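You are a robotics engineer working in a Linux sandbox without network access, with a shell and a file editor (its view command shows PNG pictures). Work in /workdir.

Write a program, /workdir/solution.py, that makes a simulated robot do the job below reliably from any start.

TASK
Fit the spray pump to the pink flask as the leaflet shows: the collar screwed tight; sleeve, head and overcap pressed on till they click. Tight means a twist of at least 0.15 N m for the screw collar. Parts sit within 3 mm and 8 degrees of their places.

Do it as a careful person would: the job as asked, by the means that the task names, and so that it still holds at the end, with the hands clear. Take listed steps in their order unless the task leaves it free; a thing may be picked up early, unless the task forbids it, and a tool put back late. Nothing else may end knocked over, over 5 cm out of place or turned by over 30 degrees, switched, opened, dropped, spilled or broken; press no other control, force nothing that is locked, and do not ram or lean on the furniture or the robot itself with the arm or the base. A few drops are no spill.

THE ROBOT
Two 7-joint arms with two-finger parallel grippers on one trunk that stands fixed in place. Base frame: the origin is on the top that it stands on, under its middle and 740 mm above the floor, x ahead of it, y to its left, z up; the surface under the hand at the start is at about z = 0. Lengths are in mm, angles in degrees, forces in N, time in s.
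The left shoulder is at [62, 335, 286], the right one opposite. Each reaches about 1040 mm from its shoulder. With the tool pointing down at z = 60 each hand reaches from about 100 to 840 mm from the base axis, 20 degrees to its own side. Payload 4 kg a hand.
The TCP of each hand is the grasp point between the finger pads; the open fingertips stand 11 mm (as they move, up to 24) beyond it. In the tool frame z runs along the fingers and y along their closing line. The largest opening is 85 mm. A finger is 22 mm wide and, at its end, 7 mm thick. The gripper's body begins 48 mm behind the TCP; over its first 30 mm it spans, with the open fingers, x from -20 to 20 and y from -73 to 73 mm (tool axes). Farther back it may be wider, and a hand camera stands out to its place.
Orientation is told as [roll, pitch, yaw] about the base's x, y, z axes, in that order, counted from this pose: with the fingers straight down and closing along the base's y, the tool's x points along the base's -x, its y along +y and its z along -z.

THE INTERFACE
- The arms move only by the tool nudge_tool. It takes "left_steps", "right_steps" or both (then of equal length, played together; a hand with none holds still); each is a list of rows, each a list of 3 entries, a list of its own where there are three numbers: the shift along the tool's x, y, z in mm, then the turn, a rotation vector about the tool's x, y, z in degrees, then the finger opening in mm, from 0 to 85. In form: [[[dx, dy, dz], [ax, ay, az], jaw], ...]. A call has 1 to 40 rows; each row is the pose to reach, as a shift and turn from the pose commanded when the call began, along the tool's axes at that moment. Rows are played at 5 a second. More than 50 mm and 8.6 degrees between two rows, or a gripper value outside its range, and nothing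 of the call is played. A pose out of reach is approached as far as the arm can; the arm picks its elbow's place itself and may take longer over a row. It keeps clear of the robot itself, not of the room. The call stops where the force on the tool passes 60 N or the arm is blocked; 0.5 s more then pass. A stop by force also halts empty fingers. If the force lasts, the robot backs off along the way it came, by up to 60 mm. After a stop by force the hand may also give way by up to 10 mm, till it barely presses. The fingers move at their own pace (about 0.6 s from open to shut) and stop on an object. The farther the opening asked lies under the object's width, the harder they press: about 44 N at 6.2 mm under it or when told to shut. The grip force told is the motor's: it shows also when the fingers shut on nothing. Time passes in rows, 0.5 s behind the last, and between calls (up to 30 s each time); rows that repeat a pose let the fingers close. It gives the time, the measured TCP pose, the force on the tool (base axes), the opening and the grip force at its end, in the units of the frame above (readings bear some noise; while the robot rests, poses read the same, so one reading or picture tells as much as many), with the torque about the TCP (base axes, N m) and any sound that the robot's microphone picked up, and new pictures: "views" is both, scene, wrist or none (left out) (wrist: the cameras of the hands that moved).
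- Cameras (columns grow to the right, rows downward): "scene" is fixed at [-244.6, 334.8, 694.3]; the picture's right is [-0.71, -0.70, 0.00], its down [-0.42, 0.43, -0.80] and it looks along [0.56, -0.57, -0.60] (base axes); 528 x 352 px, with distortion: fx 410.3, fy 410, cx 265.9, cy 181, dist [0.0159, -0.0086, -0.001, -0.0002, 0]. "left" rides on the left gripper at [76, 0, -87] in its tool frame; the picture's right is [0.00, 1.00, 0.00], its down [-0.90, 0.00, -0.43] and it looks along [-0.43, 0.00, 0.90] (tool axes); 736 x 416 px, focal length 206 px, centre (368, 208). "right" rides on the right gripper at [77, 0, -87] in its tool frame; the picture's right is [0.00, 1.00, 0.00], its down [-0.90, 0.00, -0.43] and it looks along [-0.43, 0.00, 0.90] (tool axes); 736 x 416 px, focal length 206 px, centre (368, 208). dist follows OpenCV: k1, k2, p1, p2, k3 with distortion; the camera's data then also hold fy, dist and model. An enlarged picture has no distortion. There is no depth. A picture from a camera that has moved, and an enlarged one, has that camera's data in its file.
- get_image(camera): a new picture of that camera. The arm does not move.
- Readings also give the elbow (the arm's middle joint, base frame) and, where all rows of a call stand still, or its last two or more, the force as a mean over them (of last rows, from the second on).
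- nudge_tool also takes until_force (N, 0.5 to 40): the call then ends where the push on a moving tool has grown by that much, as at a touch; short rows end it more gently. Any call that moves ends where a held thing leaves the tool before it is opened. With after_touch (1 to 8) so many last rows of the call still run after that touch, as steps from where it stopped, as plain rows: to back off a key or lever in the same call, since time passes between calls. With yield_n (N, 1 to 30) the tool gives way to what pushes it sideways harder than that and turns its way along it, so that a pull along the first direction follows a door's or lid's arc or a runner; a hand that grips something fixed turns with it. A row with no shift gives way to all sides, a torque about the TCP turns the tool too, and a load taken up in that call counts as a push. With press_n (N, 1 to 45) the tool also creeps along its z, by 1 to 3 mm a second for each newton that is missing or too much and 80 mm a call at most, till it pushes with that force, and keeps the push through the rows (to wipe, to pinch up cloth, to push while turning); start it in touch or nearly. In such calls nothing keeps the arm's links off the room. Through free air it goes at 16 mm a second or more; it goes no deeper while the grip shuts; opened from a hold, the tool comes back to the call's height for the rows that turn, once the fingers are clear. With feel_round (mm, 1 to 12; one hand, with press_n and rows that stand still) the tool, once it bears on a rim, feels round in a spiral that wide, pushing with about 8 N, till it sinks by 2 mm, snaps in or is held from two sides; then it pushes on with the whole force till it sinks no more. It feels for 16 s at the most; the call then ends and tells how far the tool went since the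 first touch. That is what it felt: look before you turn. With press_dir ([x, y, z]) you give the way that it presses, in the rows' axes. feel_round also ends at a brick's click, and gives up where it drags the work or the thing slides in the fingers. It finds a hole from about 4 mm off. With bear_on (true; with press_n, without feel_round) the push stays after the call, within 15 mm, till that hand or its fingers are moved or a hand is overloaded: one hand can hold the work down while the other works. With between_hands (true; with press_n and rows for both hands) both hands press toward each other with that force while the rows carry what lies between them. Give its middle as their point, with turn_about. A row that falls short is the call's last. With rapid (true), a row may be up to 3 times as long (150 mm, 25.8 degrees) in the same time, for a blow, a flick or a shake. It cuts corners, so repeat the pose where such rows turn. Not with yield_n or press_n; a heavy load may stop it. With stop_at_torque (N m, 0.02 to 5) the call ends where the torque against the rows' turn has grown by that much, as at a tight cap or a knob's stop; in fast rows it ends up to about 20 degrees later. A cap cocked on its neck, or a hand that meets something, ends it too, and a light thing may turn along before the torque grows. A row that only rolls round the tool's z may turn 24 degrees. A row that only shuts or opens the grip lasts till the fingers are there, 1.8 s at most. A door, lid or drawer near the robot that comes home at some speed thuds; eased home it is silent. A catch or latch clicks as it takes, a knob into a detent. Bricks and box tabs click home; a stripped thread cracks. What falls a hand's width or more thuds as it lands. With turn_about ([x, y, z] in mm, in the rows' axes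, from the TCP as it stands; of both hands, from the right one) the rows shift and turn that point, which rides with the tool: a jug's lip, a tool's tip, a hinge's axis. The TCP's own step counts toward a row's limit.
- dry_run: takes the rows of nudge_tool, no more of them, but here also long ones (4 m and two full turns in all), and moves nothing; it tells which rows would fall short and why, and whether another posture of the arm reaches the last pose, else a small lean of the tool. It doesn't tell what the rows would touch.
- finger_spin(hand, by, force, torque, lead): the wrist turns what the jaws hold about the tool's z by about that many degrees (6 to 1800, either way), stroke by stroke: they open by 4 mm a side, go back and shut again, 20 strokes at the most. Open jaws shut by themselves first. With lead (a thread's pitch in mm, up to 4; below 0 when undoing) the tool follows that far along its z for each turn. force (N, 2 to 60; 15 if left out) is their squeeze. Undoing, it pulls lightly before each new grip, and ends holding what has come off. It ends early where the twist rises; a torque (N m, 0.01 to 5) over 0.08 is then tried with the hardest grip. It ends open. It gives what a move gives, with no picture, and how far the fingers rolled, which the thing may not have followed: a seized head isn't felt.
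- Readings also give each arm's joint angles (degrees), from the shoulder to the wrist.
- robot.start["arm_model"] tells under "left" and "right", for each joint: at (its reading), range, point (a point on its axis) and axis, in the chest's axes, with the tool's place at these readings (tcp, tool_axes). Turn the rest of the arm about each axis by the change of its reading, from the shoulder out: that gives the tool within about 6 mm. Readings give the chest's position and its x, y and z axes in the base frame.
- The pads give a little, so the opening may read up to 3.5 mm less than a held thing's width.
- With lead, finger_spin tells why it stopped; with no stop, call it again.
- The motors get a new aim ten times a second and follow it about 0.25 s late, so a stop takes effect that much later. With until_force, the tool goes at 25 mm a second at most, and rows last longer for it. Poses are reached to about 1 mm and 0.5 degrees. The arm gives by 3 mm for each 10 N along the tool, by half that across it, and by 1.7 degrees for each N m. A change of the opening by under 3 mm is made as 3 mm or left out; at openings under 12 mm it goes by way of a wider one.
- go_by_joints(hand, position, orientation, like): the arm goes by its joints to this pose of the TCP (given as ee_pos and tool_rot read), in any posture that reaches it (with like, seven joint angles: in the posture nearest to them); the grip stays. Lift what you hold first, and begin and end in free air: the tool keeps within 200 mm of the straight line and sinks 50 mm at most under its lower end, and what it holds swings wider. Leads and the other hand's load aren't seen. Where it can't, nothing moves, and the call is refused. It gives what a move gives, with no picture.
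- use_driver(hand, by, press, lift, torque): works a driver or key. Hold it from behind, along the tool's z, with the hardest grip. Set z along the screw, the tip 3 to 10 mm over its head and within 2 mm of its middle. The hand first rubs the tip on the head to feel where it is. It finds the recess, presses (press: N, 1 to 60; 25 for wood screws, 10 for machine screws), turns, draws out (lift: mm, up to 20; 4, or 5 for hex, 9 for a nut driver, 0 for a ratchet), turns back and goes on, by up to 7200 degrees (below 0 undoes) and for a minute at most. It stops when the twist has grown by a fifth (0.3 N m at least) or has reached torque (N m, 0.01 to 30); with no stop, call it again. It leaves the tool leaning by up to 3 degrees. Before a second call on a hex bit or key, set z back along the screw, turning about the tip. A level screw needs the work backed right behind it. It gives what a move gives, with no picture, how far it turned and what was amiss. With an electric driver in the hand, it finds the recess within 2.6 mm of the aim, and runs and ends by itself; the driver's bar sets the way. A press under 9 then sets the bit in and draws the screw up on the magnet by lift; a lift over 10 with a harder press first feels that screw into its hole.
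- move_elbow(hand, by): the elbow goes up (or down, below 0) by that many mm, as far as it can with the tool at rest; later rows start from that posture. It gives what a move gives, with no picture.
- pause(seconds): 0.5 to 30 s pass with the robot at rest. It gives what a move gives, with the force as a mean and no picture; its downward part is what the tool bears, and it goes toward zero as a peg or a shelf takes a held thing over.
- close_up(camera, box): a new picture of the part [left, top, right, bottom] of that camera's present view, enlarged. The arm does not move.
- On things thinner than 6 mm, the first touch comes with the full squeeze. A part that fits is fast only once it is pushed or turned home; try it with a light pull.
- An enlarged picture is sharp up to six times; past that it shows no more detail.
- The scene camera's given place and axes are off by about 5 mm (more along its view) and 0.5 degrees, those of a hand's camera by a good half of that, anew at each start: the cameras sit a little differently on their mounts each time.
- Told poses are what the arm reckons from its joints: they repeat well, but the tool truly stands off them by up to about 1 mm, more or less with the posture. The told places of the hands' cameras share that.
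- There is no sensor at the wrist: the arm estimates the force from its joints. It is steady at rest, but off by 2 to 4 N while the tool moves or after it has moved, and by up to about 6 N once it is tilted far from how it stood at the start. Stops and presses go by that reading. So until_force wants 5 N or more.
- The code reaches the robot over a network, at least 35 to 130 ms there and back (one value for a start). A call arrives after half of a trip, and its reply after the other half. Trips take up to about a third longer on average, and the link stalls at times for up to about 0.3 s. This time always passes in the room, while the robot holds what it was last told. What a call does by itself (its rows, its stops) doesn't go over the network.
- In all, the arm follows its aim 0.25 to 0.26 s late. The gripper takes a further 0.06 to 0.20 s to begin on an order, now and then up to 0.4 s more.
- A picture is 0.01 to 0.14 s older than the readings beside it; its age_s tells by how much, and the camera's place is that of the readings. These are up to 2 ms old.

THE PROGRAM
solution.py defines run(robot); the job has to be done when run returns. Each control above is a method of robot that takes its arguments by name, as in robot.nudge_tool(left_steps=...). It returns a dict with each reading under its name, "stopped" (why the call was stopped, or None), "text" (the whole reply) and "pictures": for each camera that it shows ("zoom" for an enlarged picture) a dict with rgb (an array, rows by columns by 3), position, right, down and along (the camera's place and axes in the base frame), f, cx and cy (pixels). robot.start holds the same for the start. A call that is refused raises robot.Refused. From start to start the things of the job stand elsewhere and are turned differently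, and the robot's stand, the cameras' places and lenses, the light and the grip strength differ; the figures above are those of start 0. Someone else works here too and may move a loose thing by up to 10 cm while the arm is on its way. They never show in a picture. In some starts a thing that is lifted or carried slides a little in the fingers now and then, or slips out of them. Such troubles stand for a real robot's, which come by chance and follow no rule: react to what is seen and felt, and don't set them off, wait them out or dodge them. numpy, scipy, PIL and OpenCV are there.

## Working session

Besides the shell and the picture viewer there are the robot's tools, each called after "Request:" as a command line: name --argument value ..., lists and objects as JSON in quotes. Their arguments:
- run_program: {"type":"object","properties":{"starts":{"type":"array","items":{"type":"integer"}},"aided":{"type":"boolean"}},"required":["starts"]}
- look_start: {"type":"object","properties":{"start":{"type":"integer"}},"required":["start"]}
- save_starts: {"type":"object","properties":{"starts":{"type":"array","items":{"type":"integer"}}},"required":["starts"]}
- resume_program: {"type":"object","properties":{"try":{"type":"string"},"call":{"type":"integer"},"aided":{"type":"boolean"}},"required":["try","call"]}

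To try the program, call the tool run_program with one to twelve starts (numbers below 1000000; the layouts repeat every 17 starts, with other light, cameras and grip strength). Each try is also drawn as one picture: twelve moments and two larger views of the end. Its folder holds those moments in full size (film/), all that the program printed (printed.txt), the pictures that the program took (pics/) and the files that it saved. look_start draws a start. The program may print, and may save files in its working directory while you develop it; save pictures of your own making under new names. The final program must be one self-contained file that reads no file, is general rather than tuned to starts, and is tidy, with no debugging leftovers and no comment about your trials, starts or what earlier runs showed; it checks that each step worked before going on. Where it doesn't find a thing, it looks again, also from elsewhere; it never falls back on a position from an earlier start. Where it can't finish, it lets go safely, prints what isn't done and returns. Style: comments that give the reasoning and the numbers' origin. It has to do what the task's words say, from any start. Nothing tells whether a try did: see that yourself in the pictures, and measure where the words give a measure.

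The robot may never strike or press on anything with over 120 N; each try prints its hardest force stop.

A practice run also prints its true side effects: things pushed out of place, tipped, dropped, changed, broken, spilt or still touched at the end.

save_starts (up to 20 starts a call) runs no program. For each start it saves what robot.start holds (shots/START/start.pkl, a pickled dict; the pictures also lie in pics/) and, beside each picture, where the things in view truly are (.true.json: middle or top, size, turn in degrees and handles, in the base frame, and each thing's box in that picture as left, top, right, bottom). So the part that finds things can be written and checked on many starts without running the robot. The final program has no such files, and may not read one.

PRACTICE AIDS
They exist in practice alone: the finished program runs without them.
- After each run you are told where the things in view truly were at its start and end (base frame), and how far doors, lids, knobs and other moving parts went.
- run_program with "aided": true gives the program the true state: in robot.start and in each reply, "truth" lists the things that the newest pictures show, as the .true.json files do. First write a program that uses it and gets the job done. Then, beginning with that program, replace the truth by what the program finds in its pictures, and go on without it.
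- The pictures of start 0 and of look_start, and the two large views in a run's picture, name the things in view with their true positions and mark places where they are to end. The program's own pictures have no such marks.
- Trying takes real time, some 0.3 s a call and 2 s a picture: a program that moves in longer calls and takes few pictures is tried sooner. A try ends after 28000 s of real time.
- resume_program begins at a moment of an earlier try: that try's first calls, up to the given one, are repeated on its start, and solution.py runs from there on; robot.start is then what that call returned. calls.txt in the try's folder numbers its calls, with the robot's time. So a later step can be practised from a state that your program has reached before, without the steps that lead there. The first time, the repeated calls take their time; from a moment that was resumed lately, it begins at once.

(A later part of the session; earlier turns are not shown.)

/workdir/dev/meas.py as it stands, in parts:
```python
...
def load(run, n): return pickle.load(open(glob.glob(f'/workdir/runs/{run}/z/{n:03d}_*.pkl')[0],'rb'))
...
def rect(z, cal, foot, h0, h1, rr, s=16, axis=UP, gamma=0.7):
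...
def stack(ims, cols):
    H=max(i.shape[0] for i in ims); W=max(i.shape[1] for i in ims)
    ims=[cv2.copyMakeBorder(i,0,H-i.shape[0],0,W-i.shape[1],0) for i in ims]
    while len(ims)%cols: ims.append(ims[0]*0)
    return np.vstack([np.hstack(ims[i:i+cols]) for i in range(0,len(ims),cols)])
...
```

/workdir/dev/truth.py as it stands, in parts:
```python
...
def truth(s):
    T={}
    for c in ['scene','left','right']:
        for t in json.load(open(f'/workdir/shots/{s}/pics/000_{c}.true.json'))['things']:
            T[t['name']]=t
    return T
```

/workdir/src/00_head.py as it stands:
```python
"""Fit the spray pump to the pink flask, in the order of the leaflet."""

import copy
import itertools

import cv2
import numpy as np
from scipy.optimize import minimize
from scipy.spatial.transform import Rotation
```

```bash
cd /workdir; cat dev/base.py dev/x1.py dev/meas.py dev/t1.py dev/truth.py
```

```text
import numpy as np, cv2, json, pickle, os, time
from scipy.spatial.transform import Rotation as Rot
np.set_printoptions(precision=2, suppress=True)
R0 = np.diag([-1.0, 1.0, -1.0])
def rpy2R(r): return Rot.from_euler('xyz', r, degrees=True).as_matrix() @ R0
def R2rpy(R): return Rot.from_matrix(R @ R0).as_euler('xyz', degrees=True)
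STD = ('time','left_','right_','chest','left joints','right joints')
def extra(r): return ' | '.join(l for l in r['text'].split('\n') if not l.startswith(STD))
class Arm:
    def __init__(s, robot, side):
        s.robot, s.side = robot, side
        s.read(robot.start); s.jaw = min(85,robot.start[side+'_gripper_width'])
    def read(s, r):
        s.last = r
        s.p = np.array(r[s.side+'_ee_pos'], float); s.R = rpy2R(r[s.side+'_tool_rot'])
        s.w = r[s.side+'_gripper_width']; s.F = np.array(r[s.side+'_force']); s.gf = r[s.side+'_finger_force']
        if extra(r): print('   !', s.side, extra(r))
        return r
    def go(s, p=None, R=None, jaw=None, step=45, astep=8, hold=1, **kw):
        p = s.p if p is None else np.array(p, float); R = s.R if R is None else R
        jaw = s.jaw if jaw is None else jaw
        while True:
            d = s.R.T @ (p - s.p); a = Rot.from_matrix(s.R.T @ R).as_rotvec(degrees=True)
            n = max(1, int(np.ceil(max(np.linalg.norm(d)/step, np.linalg.norm(a)/astep))))
            m = min(n, 40-hold)
            rows = [[(d*i/n).tolist(), (a*i/n).tolist(), float(jaw)] for i in range(1, m+1)]
            rows += [rows[-1]]*hold
            r = s.read(s.robot.nudge_tool(**{s.side+'_steps': rows}, **kw)); s.jaw = jaw
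            if r['stopped'] or m == n: return r
    def grip(s, jaw, n=3):
        s.jaw = jaw
        return s.read(s.robot.nudge_tool(**{s.side+'_steps': [[[0,0,0],[0,0,0],float(jaw)]]*n}))
    def cam(s):
        return dict(position=s.p+s.R@[76.5,0,-87], right=s.R@[0,1,0], down=s.R@[-0.903,0,-0.43], along=s.R@[-0.43,0,0.903], f=205.5, cx=368, cy=208)
    def zoom(s, P, w=122, tag=''):
        h = int(w*0.566); u, v = proj(s.cam(), P)
        l = int(np.clip(u-w/2, 0, 736-w)); t = int(np.clip(v-h/2, 0, 416-h))
        z = s.robot.close_up(camera=s.side, box=[l, t, l+w, t+h])['pictures']['zoom']
        z = dict(z, side=s.side, p=s.p, R=s.R, w=s.w, tag=tag)
        os.makedirs('z', exist_ok=True); n = len(os.listdir('z'))//2
        pickle.dump(z, open(f'z/{n:03d}_{tag}.pkl','wb')); cv2.imwrite(f'z/{n:03d}_{tag}.png', z['rgb'][...,::-1])
        return z
def proj(pic, P):
    d = np.asarray(P, float) - pic['position']; z = d @ pic['along']
    return np.stack([pic['cx'] + pic['f']*(d @ pic['right'])/z, pic['cy'] + pic['f']*(d @ pic['down'])/z], -1)
def tip(w): return np.interp(w, [0,6,12,25,40,60,85],[24,24.3,24.5,24.1,22.8,19.1,11])
def T(r, name):
    for t in r['truth']:
        if t['name'] == name: return t
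def spin_to(A, p, yaw, **kw):
    """top-down move that keeps the wrist roll out of its dead zone"""
    S = np.array([60, 330 if A.side=='left' else -330])
    az = lambda q: np.degrees(np.arctan2(q[1]-S[1], q[0]-S[0]))
    y0 = R2rpy(A.R)[2]; r0 = (y0-az(A.p)) % 360; r1 = (yaw-az(p)) % 360
    j7 = A.last[A.side+'_joint angles'][6]
    tot = r1-r0+az(p)-az(A.p); p0 = A.p.copy(); n = max(1, int(abs(tot)//120)+1)
    for i in range(1, n+1):
        r = A.go(p0+(np.array(p)-p0)*i/n, rpy2R([0,0,y0+tot*i/n]), **kw)
    return r
def run(robot):
    robot.start = robot.pause(seconds=0.5)
    L, R = Arm(robot,'left'), Arm(robot,'right')
    TT = {'pump spring':([287,-141],18),'pump piston':([318,162],44),'screw collar':([322,-66],25),'collar sleeve':([418,17],22.5),'spray head':([325,-259],14),'spray overcap':([345,-388],41)}
    F = np.array([350.,0,108])
    def park(A):
        A.go([A.p[0],A.p[1],max(A.p[2],230)]); sg = 1 if A is L else -1
        spin_to(A, [F[0]+40,F[1]+sg*260,200], 0, jaw=85); A.go(R=rpy2R([-25*sg,0,0]), hold=2)
    def st(r, *names): return [(n[-6:], T(r,n)['centre'][:2], T(r,n)['foot_top_z'], T(r,n)['tilt'], T(r,n)['yaw']) for n in names if T(r,n)]
    def pick(A, name, dia, ztip, yaw, up=150, sq=4):
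        c = TT[name][0]; Rm = rpy2R([0,0,yaw])
        A.go([A.p[0],A.p[1],max(A.p[2],200)], rpy2R([0,0,R2rpy(A.R)[2]]))
        spin_to(A, [c[0],c[1],200], yaw, jaw=dia+12)
        A.go([c[0],c[1],ztip+tip(dia)+30], Rm, hold=2); A.zoom([c[0],c[1],TT[name][1]-5], tag=name[-4:]+'_pre')
        A.go([c[0],c[1],ztip+tip(dia)], Rm, step=10, hold=2)
        A.go([c[0],c[1],ztip+tip(dia)], Rm, hold=2)
        A.grip(max(0,dia-sq), 4); print(name, 'grip', A.p, A.w, A.gf)
        A.go(A.p+[0,0,up], Rm, step=20)
    def over(A, O, name, z, yaw):
        Rm = rpy2R([0,0,yaw]); sg = 1 if A is L else -1
        A.go([A.p[0],A.p[1],max(A.p[2],z+20)]); spin_to(A, [F[0],F[1],z+20], yaw)
        A.go([F[0],F[1],z], Rm, hold=2); r = A.go([F[0],F[1],z], Rm, hold=2)
        A.zoom(A.p-[0,0,35], w=150, tag=name[-4:]+'_own'); O.zoom(A.p-[0,0,40], tag=name[-4:]+'_obs')
    def profile(A, z0, z1, dz=1.5, fmax=40):
        A.go([F[0],F[1],z0+tip(A.w)], step=5, hold=2); A.go([F[0],F[1],z0+tip(A.w)], hold=2); out=[]
        for z in np.arange(z0,z1,-dz):
            A.read(robot.nudge_tool(**{A.side+'_steps':[[[0,0,dz],[0,0,0],A.jaw]]}))
            out.append(f'{A.p[2]-tip(A.w):.1f}:{A.F[2]:.0f}')
            if A.F[2]>fmax: break
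        print('  prof', ' '.join(out), A.p, A.F)
    def done(A, O, name, *more, pic=True):
        if A.gf>5 and A.w>2: A.grip(A.w+12)
        r = A.go(A.p+[0,0,40], step=20, views='wrist'); print('  done', st(r,name,*more))
        if pic: A.zoom(F+[0,0,20], w=122, tag=name[-4:]+'_end'); O.zoom(F+[0,0,20], tag=name[-4:]+'_endo')

    pick(R, 'collar sleeve', 32, 8, -90)
    over(R, L, 'collar sleeve', 140+8+23.6, -90)
    profile(R, 128, 95, fmax=14)
    done(R, L, 'collar sleeve', 'pump piston')
    R.grip(17); profile(R, 130, 90, fmax=45)
    done(R, L, 'collar sleeve', 'pump piston', 'screw collar')
    pick(R, 'spray head', 13, 5, -90)
    over(R, L, 'spray head', 140+5+24.4, -90)
    profile(R, 140, 110, dz=1, fmax=10)
    done(R, L, 'spray head', 'pump piston')
    R.grip(0); profile(R, 147, 90, fmax=45)
    done(R, L, 'spray head', 'pump piston', 'pump spring')
    pick(R, 'spray overcap', 37, 22, -90)
    over(R, L, 'spray overcap', 150+22+23, -90)
    profile(R, 146, 110, dz=2, fmax=12)
    done(R, L, 'spray overcap', 'pump piston')
    R.grip(10); profile(R, 162, 90, dz=2, fmax=45)
    done(R, L, 'spray overcap', 'spray head', 'pump piston', 'collar sleeve')
import glob, pickle, sys
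exec(open('/workdir/src/00_head.py').read()); exec(open('/workdir/src/10_solids.py').read())
np.set_printoptions(precision=2, suppress=True)
def load(run, n): return pickle.load(open(glob.glob(f'/workdir/runs/{run}/z/{n:03d}_*.pkl')[0],'rb'))
def cam(z, cal):
    R = np.array([z['right'], z['down'], z['along']]).T
    return z['position'] + R @ cal[:3], R @ Rotation.from_rotvec(cal[3:6], degrees=True).as_matrix()
def proj(z, cal, P):
    c, R = cam(z, cal); q = (P - c) @ R
    return q[..., :2] / q[..., 2:] * z['f'] + [z['cx'] - .5, z['cy'] - .5]
def rect(z, cal, foot, h0, h1, rr, s=16, axis=UP, gamma=0.7):
    c, R = cam(z, cal); t = unit(np.cross(axis, c - foot))
    r, h = np.meshgrid(np.arange(-rr, rr, 1/s), np.arange(h1, h0, -1/s))
    uv = proj(z, cal, foot + r[..., None]*t + h[..., None]*axis).astype('f4')
    im = cv2.remap(z['rgb'][..., ::-1], uv[..., 0], uv[..., 1], cv2.INTER_CUBIC)
    im = (255*(im/255.)**gamma).astype('u1').copy()
    for x in range(-int(rr), int(rr)+1):
        X = int((x+rr)*s); cv2.line(im, (X, 0), (X, 14 if x % 5 == 0 else 6), (0,255,255))
    for y in range(int(h0), int(h1)+1):
        Y = int((h1-y)*s); cv2.line(im, (0, Y), (14 if y % 5 == 0 else 6, Y), (0,255,255))
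        if y % 5 == 0:
            cv2.putText(im, str(y), (16, Y+4), 0, .4, (0,255,255))
            for x in range(-int(rr)//5*5, int(rr)+1, 5): cv2.circle(im, (int((x+rr)*s), Y), 1, (0,255,0), -1)
    return im
def stack(ims, cols):
    H=max(i.shape[0] for i in ims); W=max(i.shape[1] for i in ims)
    ims=[cv2.copyMakeBorder(i,0,H-i.shape[0],0,W-i.shape[1],0) for i in ims]
    while len(ims)%cols: ims.append(ims[0]*0)
    return np.vstack([np.hstack(ims[i:i+cols]) for i in range(0,len(ims),cols)])
CHANCE=0.2
exec(open('/workdir/src/30_sight.py').read())
def V(z, cal=np.zeros(6)):
    return View(z['rgb'], z['position'], np.array([z['right'], z['down'], z['along']]).T, z['f'], [z['cx']-.5, z['cy']-.5]).corrected(np.array(cal,float))
def draw(view, pieces, box=None, k=1):
    im = (255*(view.rgb[..., ::-1]/255.)**0.7).astype('u1').copy()
    if k!=1: im = cv2.resize(im, None, fx=k, fy=k, interpolation=cv2.INTER_CUBIC)
    for p in pieces:
        t = Trace(view, p, 0.8)
        for uv, o in zip(t.pixels, t.outline): cv2.circle(im, tuple(np.rint(((uv+.5)*k-.5)*8).astype(int)), 6, (0,255,0) if o else (0,255,255), -1, cv2.LINE_AA, 3)
    if box:
        c = (view.project(pieces[0].centre)*k).astype(int); im = cv2.getRectSubPix(im, (box, box), tuple(map(float,c)))
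    return im
from meas import *
def neck(rb=7.5, rc=8.1, ro=10.6): return Shape([(11.2,-2,0),(11.2,-0.6,0),(ro,0,.4),(rc,0,.3),(rb,-.6,1),(rb,-13,0),(9,-13,0),(9,-2,0)])
zs=[load('009_start10',n) for n in range(6)]
vs=[V(z) for z in zs]
F=np.array([350.,0,108]); N=neck()
# coarse: per view
pts=[]
for v in vs:
    p,s=search([v],Piece(N,F),grid(6,6,0,step=.25)); x=refine(lambda x:[(v,nudged(p,np.r_[x,0,0,0]))],[2,2]); p=nudged(p,np.r_[x,0,0,0]); pts.append(v.project(p.foot)); print(p.foot,s,support([v],p))
from scipy.optimize import least_squares
sp=np.array([3,3,3,.3,.3,.3,5,5])
def res(x): return np.concatenate([(v.corrected(x[:6]).project(F+[x[6],x[7],0])-u)/v.scale(F)/.2 for v,u in zip(vs,pts)]+[x/sp])
r=least_squares(res,np.zeros(8)); print(r.x, r.fun[:12]*.2, np.sqrt(np.diag(np.linalg.inv(r.jac.T@r.jac))))
cal=r.x[:6]; F2=F+[*r.x[6:],0]
for rb in (7.3,7.4,7.5,7.6,7.7,7.8): print(rb, support([v.corrected(cal) for v in vs],Piece(neck(rb),F2)))
np.save('calL10.npy',cal)
ims=[draw(v.corrected(cal),[Piece(N,F2)],box=400) for v in vs]
cv2.imwrite('/workdir/pics/m.png',stack(ims,3))
import json
def truth(s):
    T={}
    for c in ['scene','left','right']:
        for t in json.load(open(f'/workdir/shots/{s}/pics/000_{c}.true.json'))['things']:
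            T[t['name']]=t
    return T
```

View /workdir/start0/pics/000_scene.png

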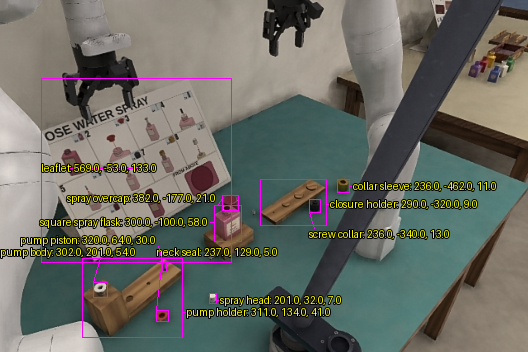

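View /workdir/start0/pics/000_left.png

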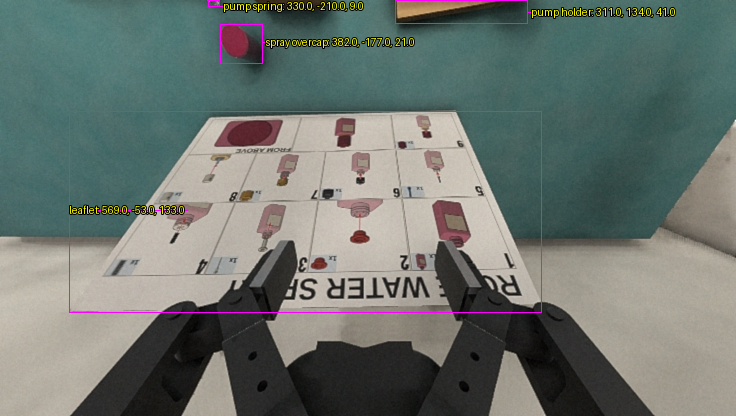

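```bash
cd /workdir; ls runs/009_start10/z runs/012_start10/z runs/013_start10/z runs/008_start0/z | grep -v png; ls runs/005_start0/pics | grep -v json | tr '\n' ' '; python3 -c "
import sys; sys.path.insert(0,'dev')
from truth import *
for k,t in truth(10).items(): print(t)
"
```

```text
runs/008_start0/z:
000_seal_own.pkl
001_seal_obs.pkl
002_seal_end.pkl
003_seal_endo.pkl
004_seal_end.pkl
005_seal_endo.pkl
006_body_own.pkl
007_body_obs.pkl
008_body_end.pkl
009_body_endo.pkl
010_body_end.pkl
011_body_endo.pkl
012_ring_own.pkl
013_ring_obs.pkl
014_ring_end.pkl
015_ring_endo.pkl
016_ston_own.pkl
017_ston_obs.pkl
018_ston_end.pkl
019_ston_endo.pkl
020_llar_own.pkl
021_llar_obs.pkl
022_llar_end.pkl
023_llar_endo.pkl

runs/009_start10/z:
000_neck.pkl
001_neck.pkl
002_neck.pkl
003_neck.pkl
004_neck.pkl
005_neck.pkl
006_necko.pkl
007_seal_pre.pkl
008_seal_side.pkl
009_seal_own.pkl
010_seal_obs.pkl
011_seal_end.pkl
012_seal_endo.pkl
013_body_pre.pkl
014_body_side.pkl
015_body_own.pkl
016_body_obs.pkl
017_body_end.pkl
018_body_endo.pkl
019_ring_pre.pkl
020_ring_side.pkl
021_ring_own.pkl
022_ring_obs.pkl
023_ring_end.pkl
024_ring_endo.pkl
025_ston_pre.pkl
026_ston_side.pkl
027_ston_own.pkl
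028_ston_obs.pkl
029_ston_end.pkl
030_ston_endo.pkl
031_llar_pre.pkl
032_llar_side.pkl
033_llar_own.pkl
034_llar_obs.pkl
035_llar_end.pkl
036_llar_endo.pkl

runs/012_start10/z:
000_ring_pre.pkl
001_ring_own.pkl
002_ring_obs.pkl
003_ring_end.pkl
004_ring_endo.pkl
005_ston_pre.pkl
006_ston_own.pkl
007_ston_obs.pkl
008_ston_end.pkl
009_ston_endo.pkl
010_llar_pre.pkl
011_llar_own.pkl
012_llar_obs.pkl
013_llar_end.pkl
014_llar_endo.pkl

runs/013_start10/z:
000_eeve_pre.pkl
001_eeve_own.pkl
002_eeve_obs.pkl
003_eeve_end.pkl
004_eeve_endo.pkl
005_eeve_end.pkl
006_eeve_endo.pkl
007_head_pre.pkl
008_head_own.pkl
009_head_obs.pkl
010_head_end.pkl
011_head_endo.pkl
012_head_end.pkl
013_head_endo.pkl
014_rcap_pre.pkl
015_rcap_own.pkl
016_rcap_obs.pkl
017_rcap_end.pkl
018_rcap_endo.pkl
019_rcap_end.pkl
020_rcap_endo.pkl
000_left.png 000_right.png 000_scene.png 003_left.png 005_zoom.png 008_left.png 009_zoom.png 013_left.png 014_zoom.png 018_left.png 019_zoom.png 022_left.png 024_zoom.png 027_left.png 028_zoom.png 032_left.png 033_zoom.png 037_left.png 038_zoom.png 042_left.png 043_zoom.png 047_left.png 048_zoom.png 054_right.png 056_zoom.png 059_right.png 060_zoom.png 064_right.png 065_zoom.png 069_right.png 070_zoom.png 074_right.png 075_zoom.png 079_right.png 080_zoom.png 084_right.png 085_zoom.png 089_right.png 090_zoom.png {'name': 'neck seal', 'centre': [320.0, 74.0, 5.0], 'size': [22.0, 22.0, 10.0], 'yaw': 131.0, 'tilt': 0, 'foot_top_z': [0.0, 10.0], 'box': [535, 124, 546, 135]}
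{'name': 'pump body', 'centre': [317.0, 301.0, 54.0], 'size': [21.0, 20.0, 92.0], 'yaw': -90.0, 'tilt': 1, 'foot_top_z': [8.0, 100.0], 'box': [696, 126, 723, 139]}
{'name': 'pump spring', 'centre': [287.0, -141.0, 9.0], 'size': [6.0, 6.0, 18.0], 'yaw': 36.0, 'tilt': 0, 'foot_top_z': [0.0, 18.0]}
{'name': 'pump piston', 'centre': [318.0, 162.0, 30.0], 'size': [7.0, 7.0, 28.0], 'yaw': -90.0, 'tilt': 0, 'foot_top_z': [16.0, 44.0], 'box': [586, 127, 601, 131]}
{'name': 'screw collar', 'centre': [322.0, -66.0, 13.0], 'size': [27.0, 27.0, 25.0], 'yaw': -99.0, 'tilt': 0, 'foot_top_z': [0.0, 25.0], 'box': [465, 123, 482, 138]}
{'name': 'collar sleeve', 'centre': [418.0, 17.0, 11.0], 'size': [32.0, 32.0, 22.0], 'yaw': -93.0, 'tilt': 0, 'foot_top_z': [0.0, 23.0], 'box': [491, 167, 511, 183]}
{'name': 'spray head', 'centre': [325.0, -259.0, 7.0], 'size': [13.0, 13.0, 14.0], 'yaw': -173.0, 'tilt': 0, 'foot_top_z': [0.0, 14.0], 'box': [378, 128, 385, 135]}
{'name': 'spray overcap', 'centre': [345.0, -388.0, 21.0], 'size': [37.0, 37.0, 41.0], 'yaw': -139.0, 'tilt': 0, 'foot_top_z': [0.0, 41.0], 'box': [309, 132, 331, 153]}
{'name': 'square spray flask', 'centre': [350.0, 0.0, 58.0], 'size': [50.0, 36.0, 100.0], 'yaw': -90.0, 'tilt': 0, 'foot_top_z': [8.0, 108.0], 'box': [494, 137, 544, 161]}
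{'name': 'leaflet', 'centre': [623.0, -72.0, 133.0], 'size': [420.0, 193.0, 265.0], 'yaw': -87.0, 'tilt': 0, 'foot_top_z': [0.0, 265.0], 'box': [369, 213, 618, 364]}
{'name': 'closure holder', 'centre': [363.0, -217.0, 9.0], 'size': [200.0, 56.0, 17.0], 'yaw': -93.0, 'tilt': 0, 'foot_top_z': [0.0, 17.0], 'box': [354, 134, 448, 166]}
{'name': 'pump holder', 'centre': [317.0, 232.0, 41.0], 'size': [184.0, 56.0, 82.0], 'yaw': -90.0, 'tilt': 0, 'foot_top_z': [0.0, 82.0], 'box': [563, 113, 725, 148]}
```

```bash
cd /workdir; cat dev/mont.py; python3 dev/mont.py pics/m.png 4 0.55 0 runs/009_start10/z/0{07,08,09,10,11,12,13,14,15,16,17,18}*.png runs/012_start10/z/00{0,1,2,3}*.png
```

```text
#!/usr/bin/env python3
"""mont.py out cols scale rot files..."""
import sys, cv2, numpy as np, os
out, cols, sc, rot = sys.argv[1], int(sys.argv[2]), float(sys.argv[3]), int(sys.argv[4])
ims=[]
for f in sys.argv[5:]:
    im=cv2.imread(f)
    if rot: im=im[::-1,::-1].copy()
    im=cv2.resize(im,None,fx=sc,fy=sc,interpolation=cv2.INTER_AREA if sc<1 else cv2.INTER_CUBIC)
    cv2.putText(im,os.path.basename(f)[:-4],(3,14),0,0.45,(0,255,255),1,cv2.LINE_AA)
    ims.append(im)
H=max(i.shape[0] for i in ims); W=max(i.shape[1] for i in ims)
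ims=[cv2.copyMakeBorder(i,0,H-i.shape[0],0,W-i.shape[1],0) for i in ims]
while len(ims)%cols: ims.append(ims[0]*0)
cv2.imwrite(out,np.vstack([np.hstack(ims[i:i+cols]) for i in range(0,len(ims),cols)]))
```

View /workdir/pics/m.png

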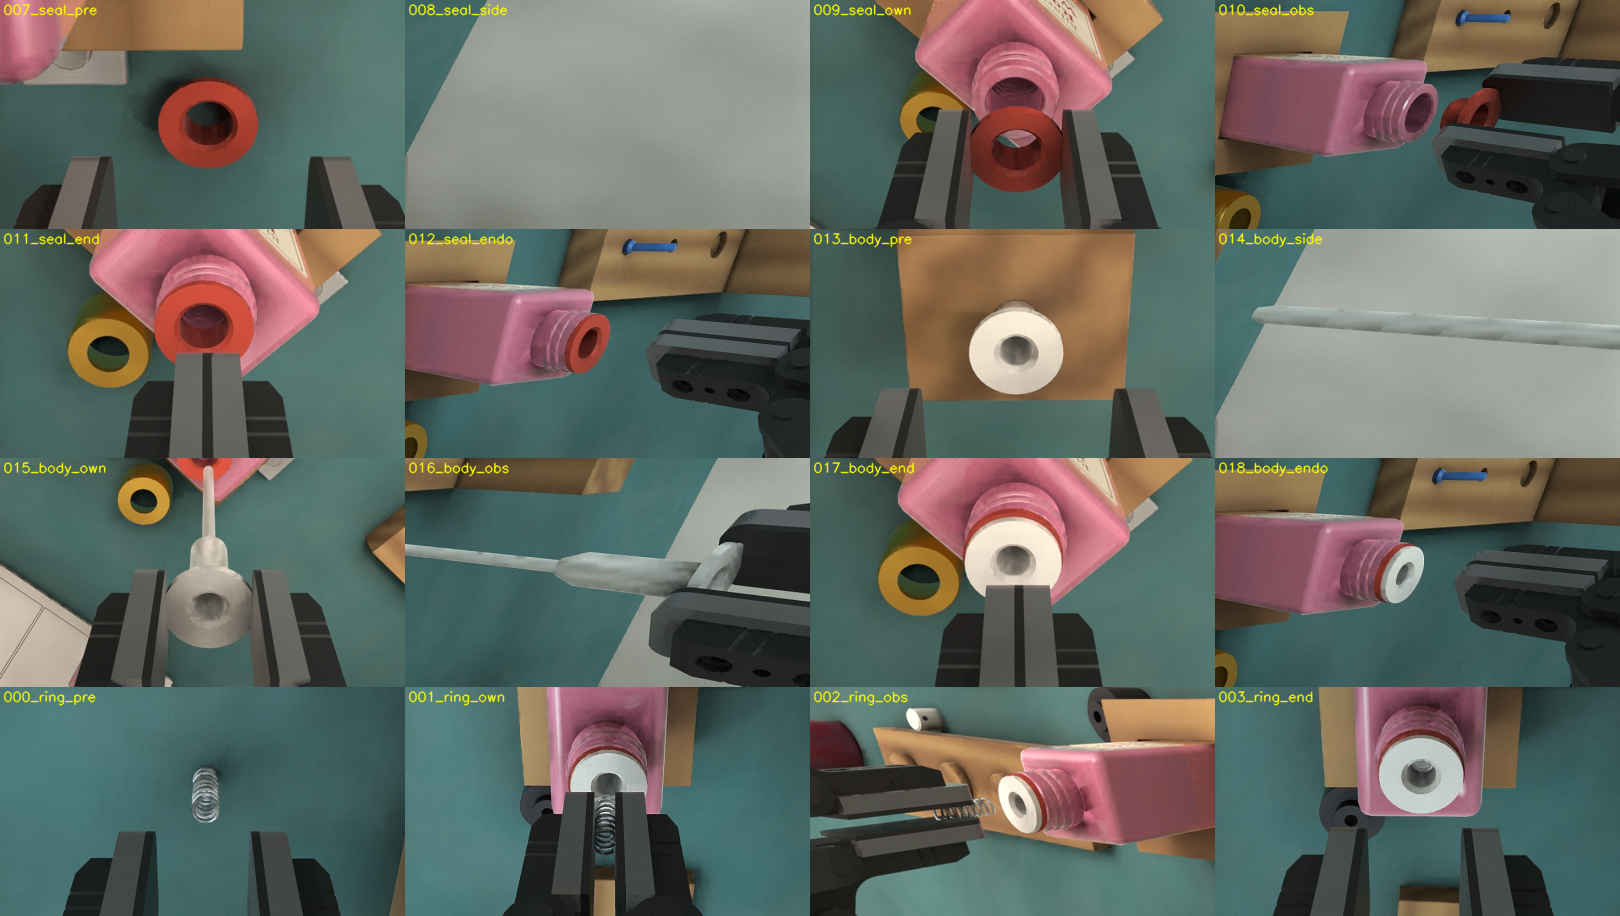

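```bash
cd /workdir; python3 dev/mont.py pics/m.png 4 0.55 0 runs/012_start10/z/0{05,06,07,09,10,11,12,14}*.png runs/013_start10/z/0{00,01,02,06,07,08,09,13,14,15,16,20}*.png; grep -n -A6 "spray head grip" runs/013_start10/printed.txt | cut -c1-400
```

```text
8:spray head grip [ 327.6 -258.5   37.8] 10.0 0.4
9-   ! right stops so far: 1, the hardest at 60 N
10-   ! right stops so far: 1, the hardest at 60 N
11-   ! right stops so far: 1, the hardest at 60 N
12-   ! right stops so far: 1, the hardest at 60 N
13-   ! right stops so far: 1, the hardest at 60 N
14-   ! right stops so far: 1, the hardest at 60 N
```

View /workdir/pics/m.png

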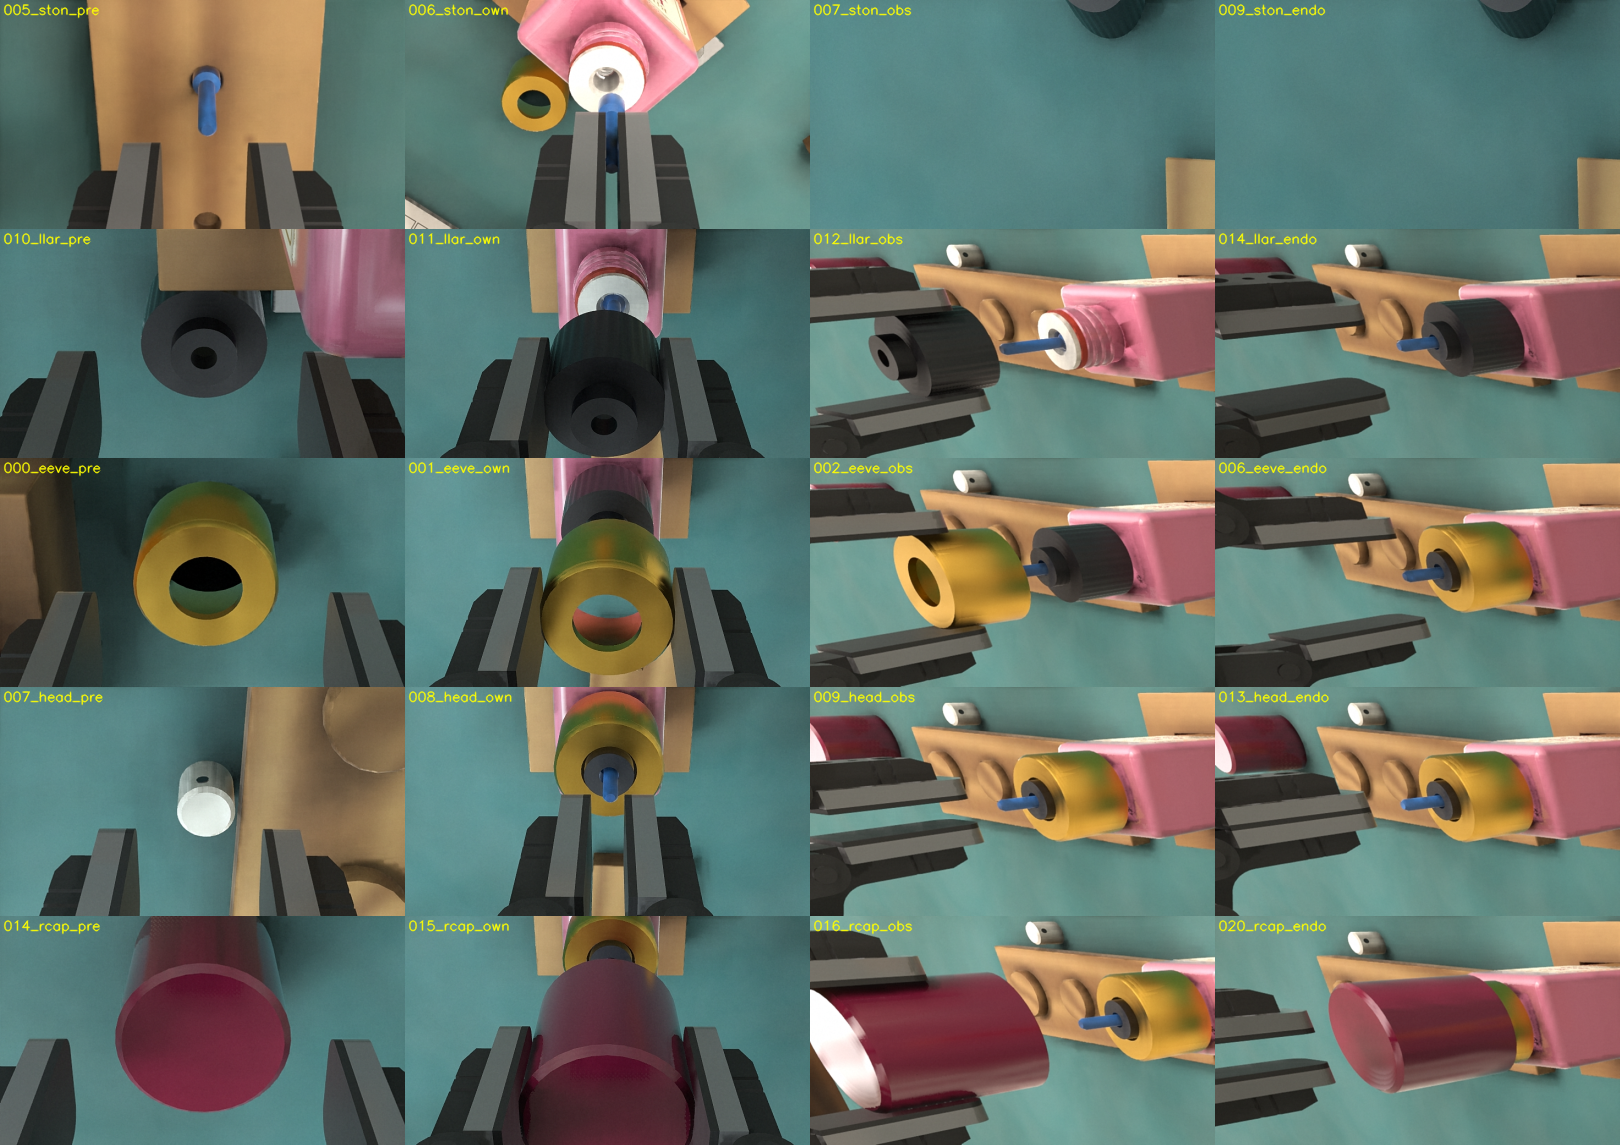

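```bash
cd /workdir/dev; cat > t2.py <<'E'
from meas import *
cal=np.load('calL10.npy'); F=np.array([349.08,-0.93,0])
ims=[]
for run,n,h0,h1 in [('012_start10',4,85,125),('012_start10',12,90,140),('012_start10',14,88,138),('013_start10',6,88,138),('013_start10',20,92,152)]:
    z=load(run,n); print(z['side'], z['tag'])
    im=rect(z,cal,F+[0,0,0],h0,h1,21,s=12); ims.append(im)
cv2.imwrite('/workdir/pics/m.png',stack(ims,3))
E
python3 t2.py
```

```text
left ring_endo
left llar_obs
left llar_endo
left eeve_endo
left rcap_endo
```

View /workdir/pics/m.png

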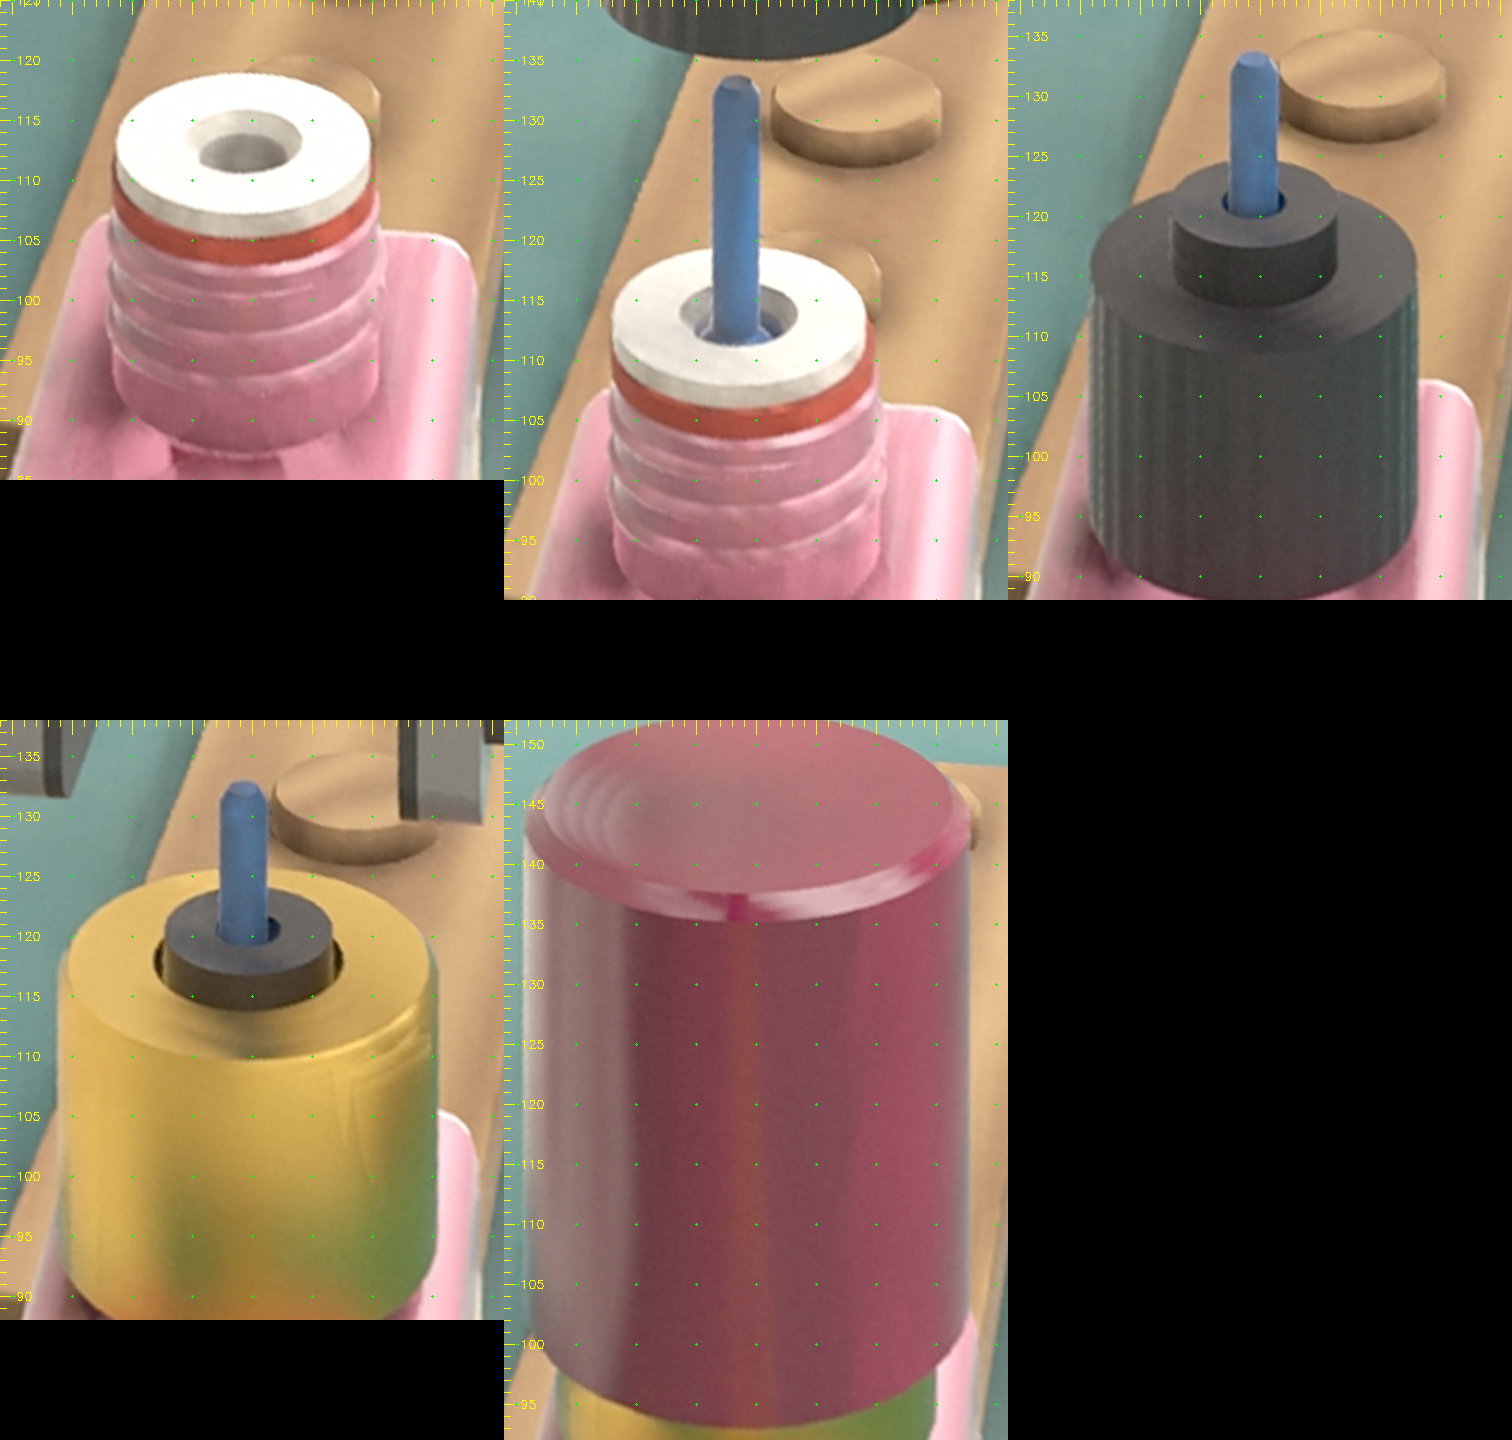

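```bash
cd /workdir/dev; cat > t2.py <<'E'
from meas import *
cal=np.load('calL10.npy'); F=np.array([349.08,-0.93,0]); Z=np.zeros(6)
ims=[]
def held(run,n,m): return load(run,m)['p']*[1,1,0]
for run,n,c,foot,h0,h1,rr,s in [('009_start10',10,Z,held('009_start10',10,9),114,138,14,14),('009_start10',16,Z,held('009_start10',16,15),165,225,14,10),('009_start10',14,Z,None,0,0,0,0),
   ('009_start10',28,Z,held('009_start10',28,27),110,152,10,14),('012_start10',2,cal,F,112,145,10,16),('012_start10',14,cal,np.array([325,-259,0.]),-4,20,10,16),('013_start10',7,Z,np.array([325,-259,0.]),-14,28,10,14),('012_start10',5,cal,np.array([318,162,0.]),10,52,10,14)]:
    z=load(run,n); print(z['side'], z['tag'], z['p'])
    if foot is None: continue
    ims.append(rect(z,c,foot,h0,h1,rr,s=s))
H=max(i.shape[0] for i in ims)
cv2.imwrite('/workdir/pics/m.png',np.hstack([cv2.copyMakeBorder(i,0,H-i.shape[0],0,2,0) for i in ims]))
E
python3 t2.py
```

```text
right seal_obs [ 390.3 -260.2  200.4]
right body_obs [ 390.3 -260.2  200.4]
right body_side [ 390.3 -260.2  200.4]
right ston_obs [ 391.3 -259.8  200.4]
left ring_obs [389.6 259.8 199.9]
left llar_endo [389.8 260.3 200.2]
right head_pre [ 324.7 -259.3   59.4]
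left ston_pre [318.7 161.5  88.4]
```

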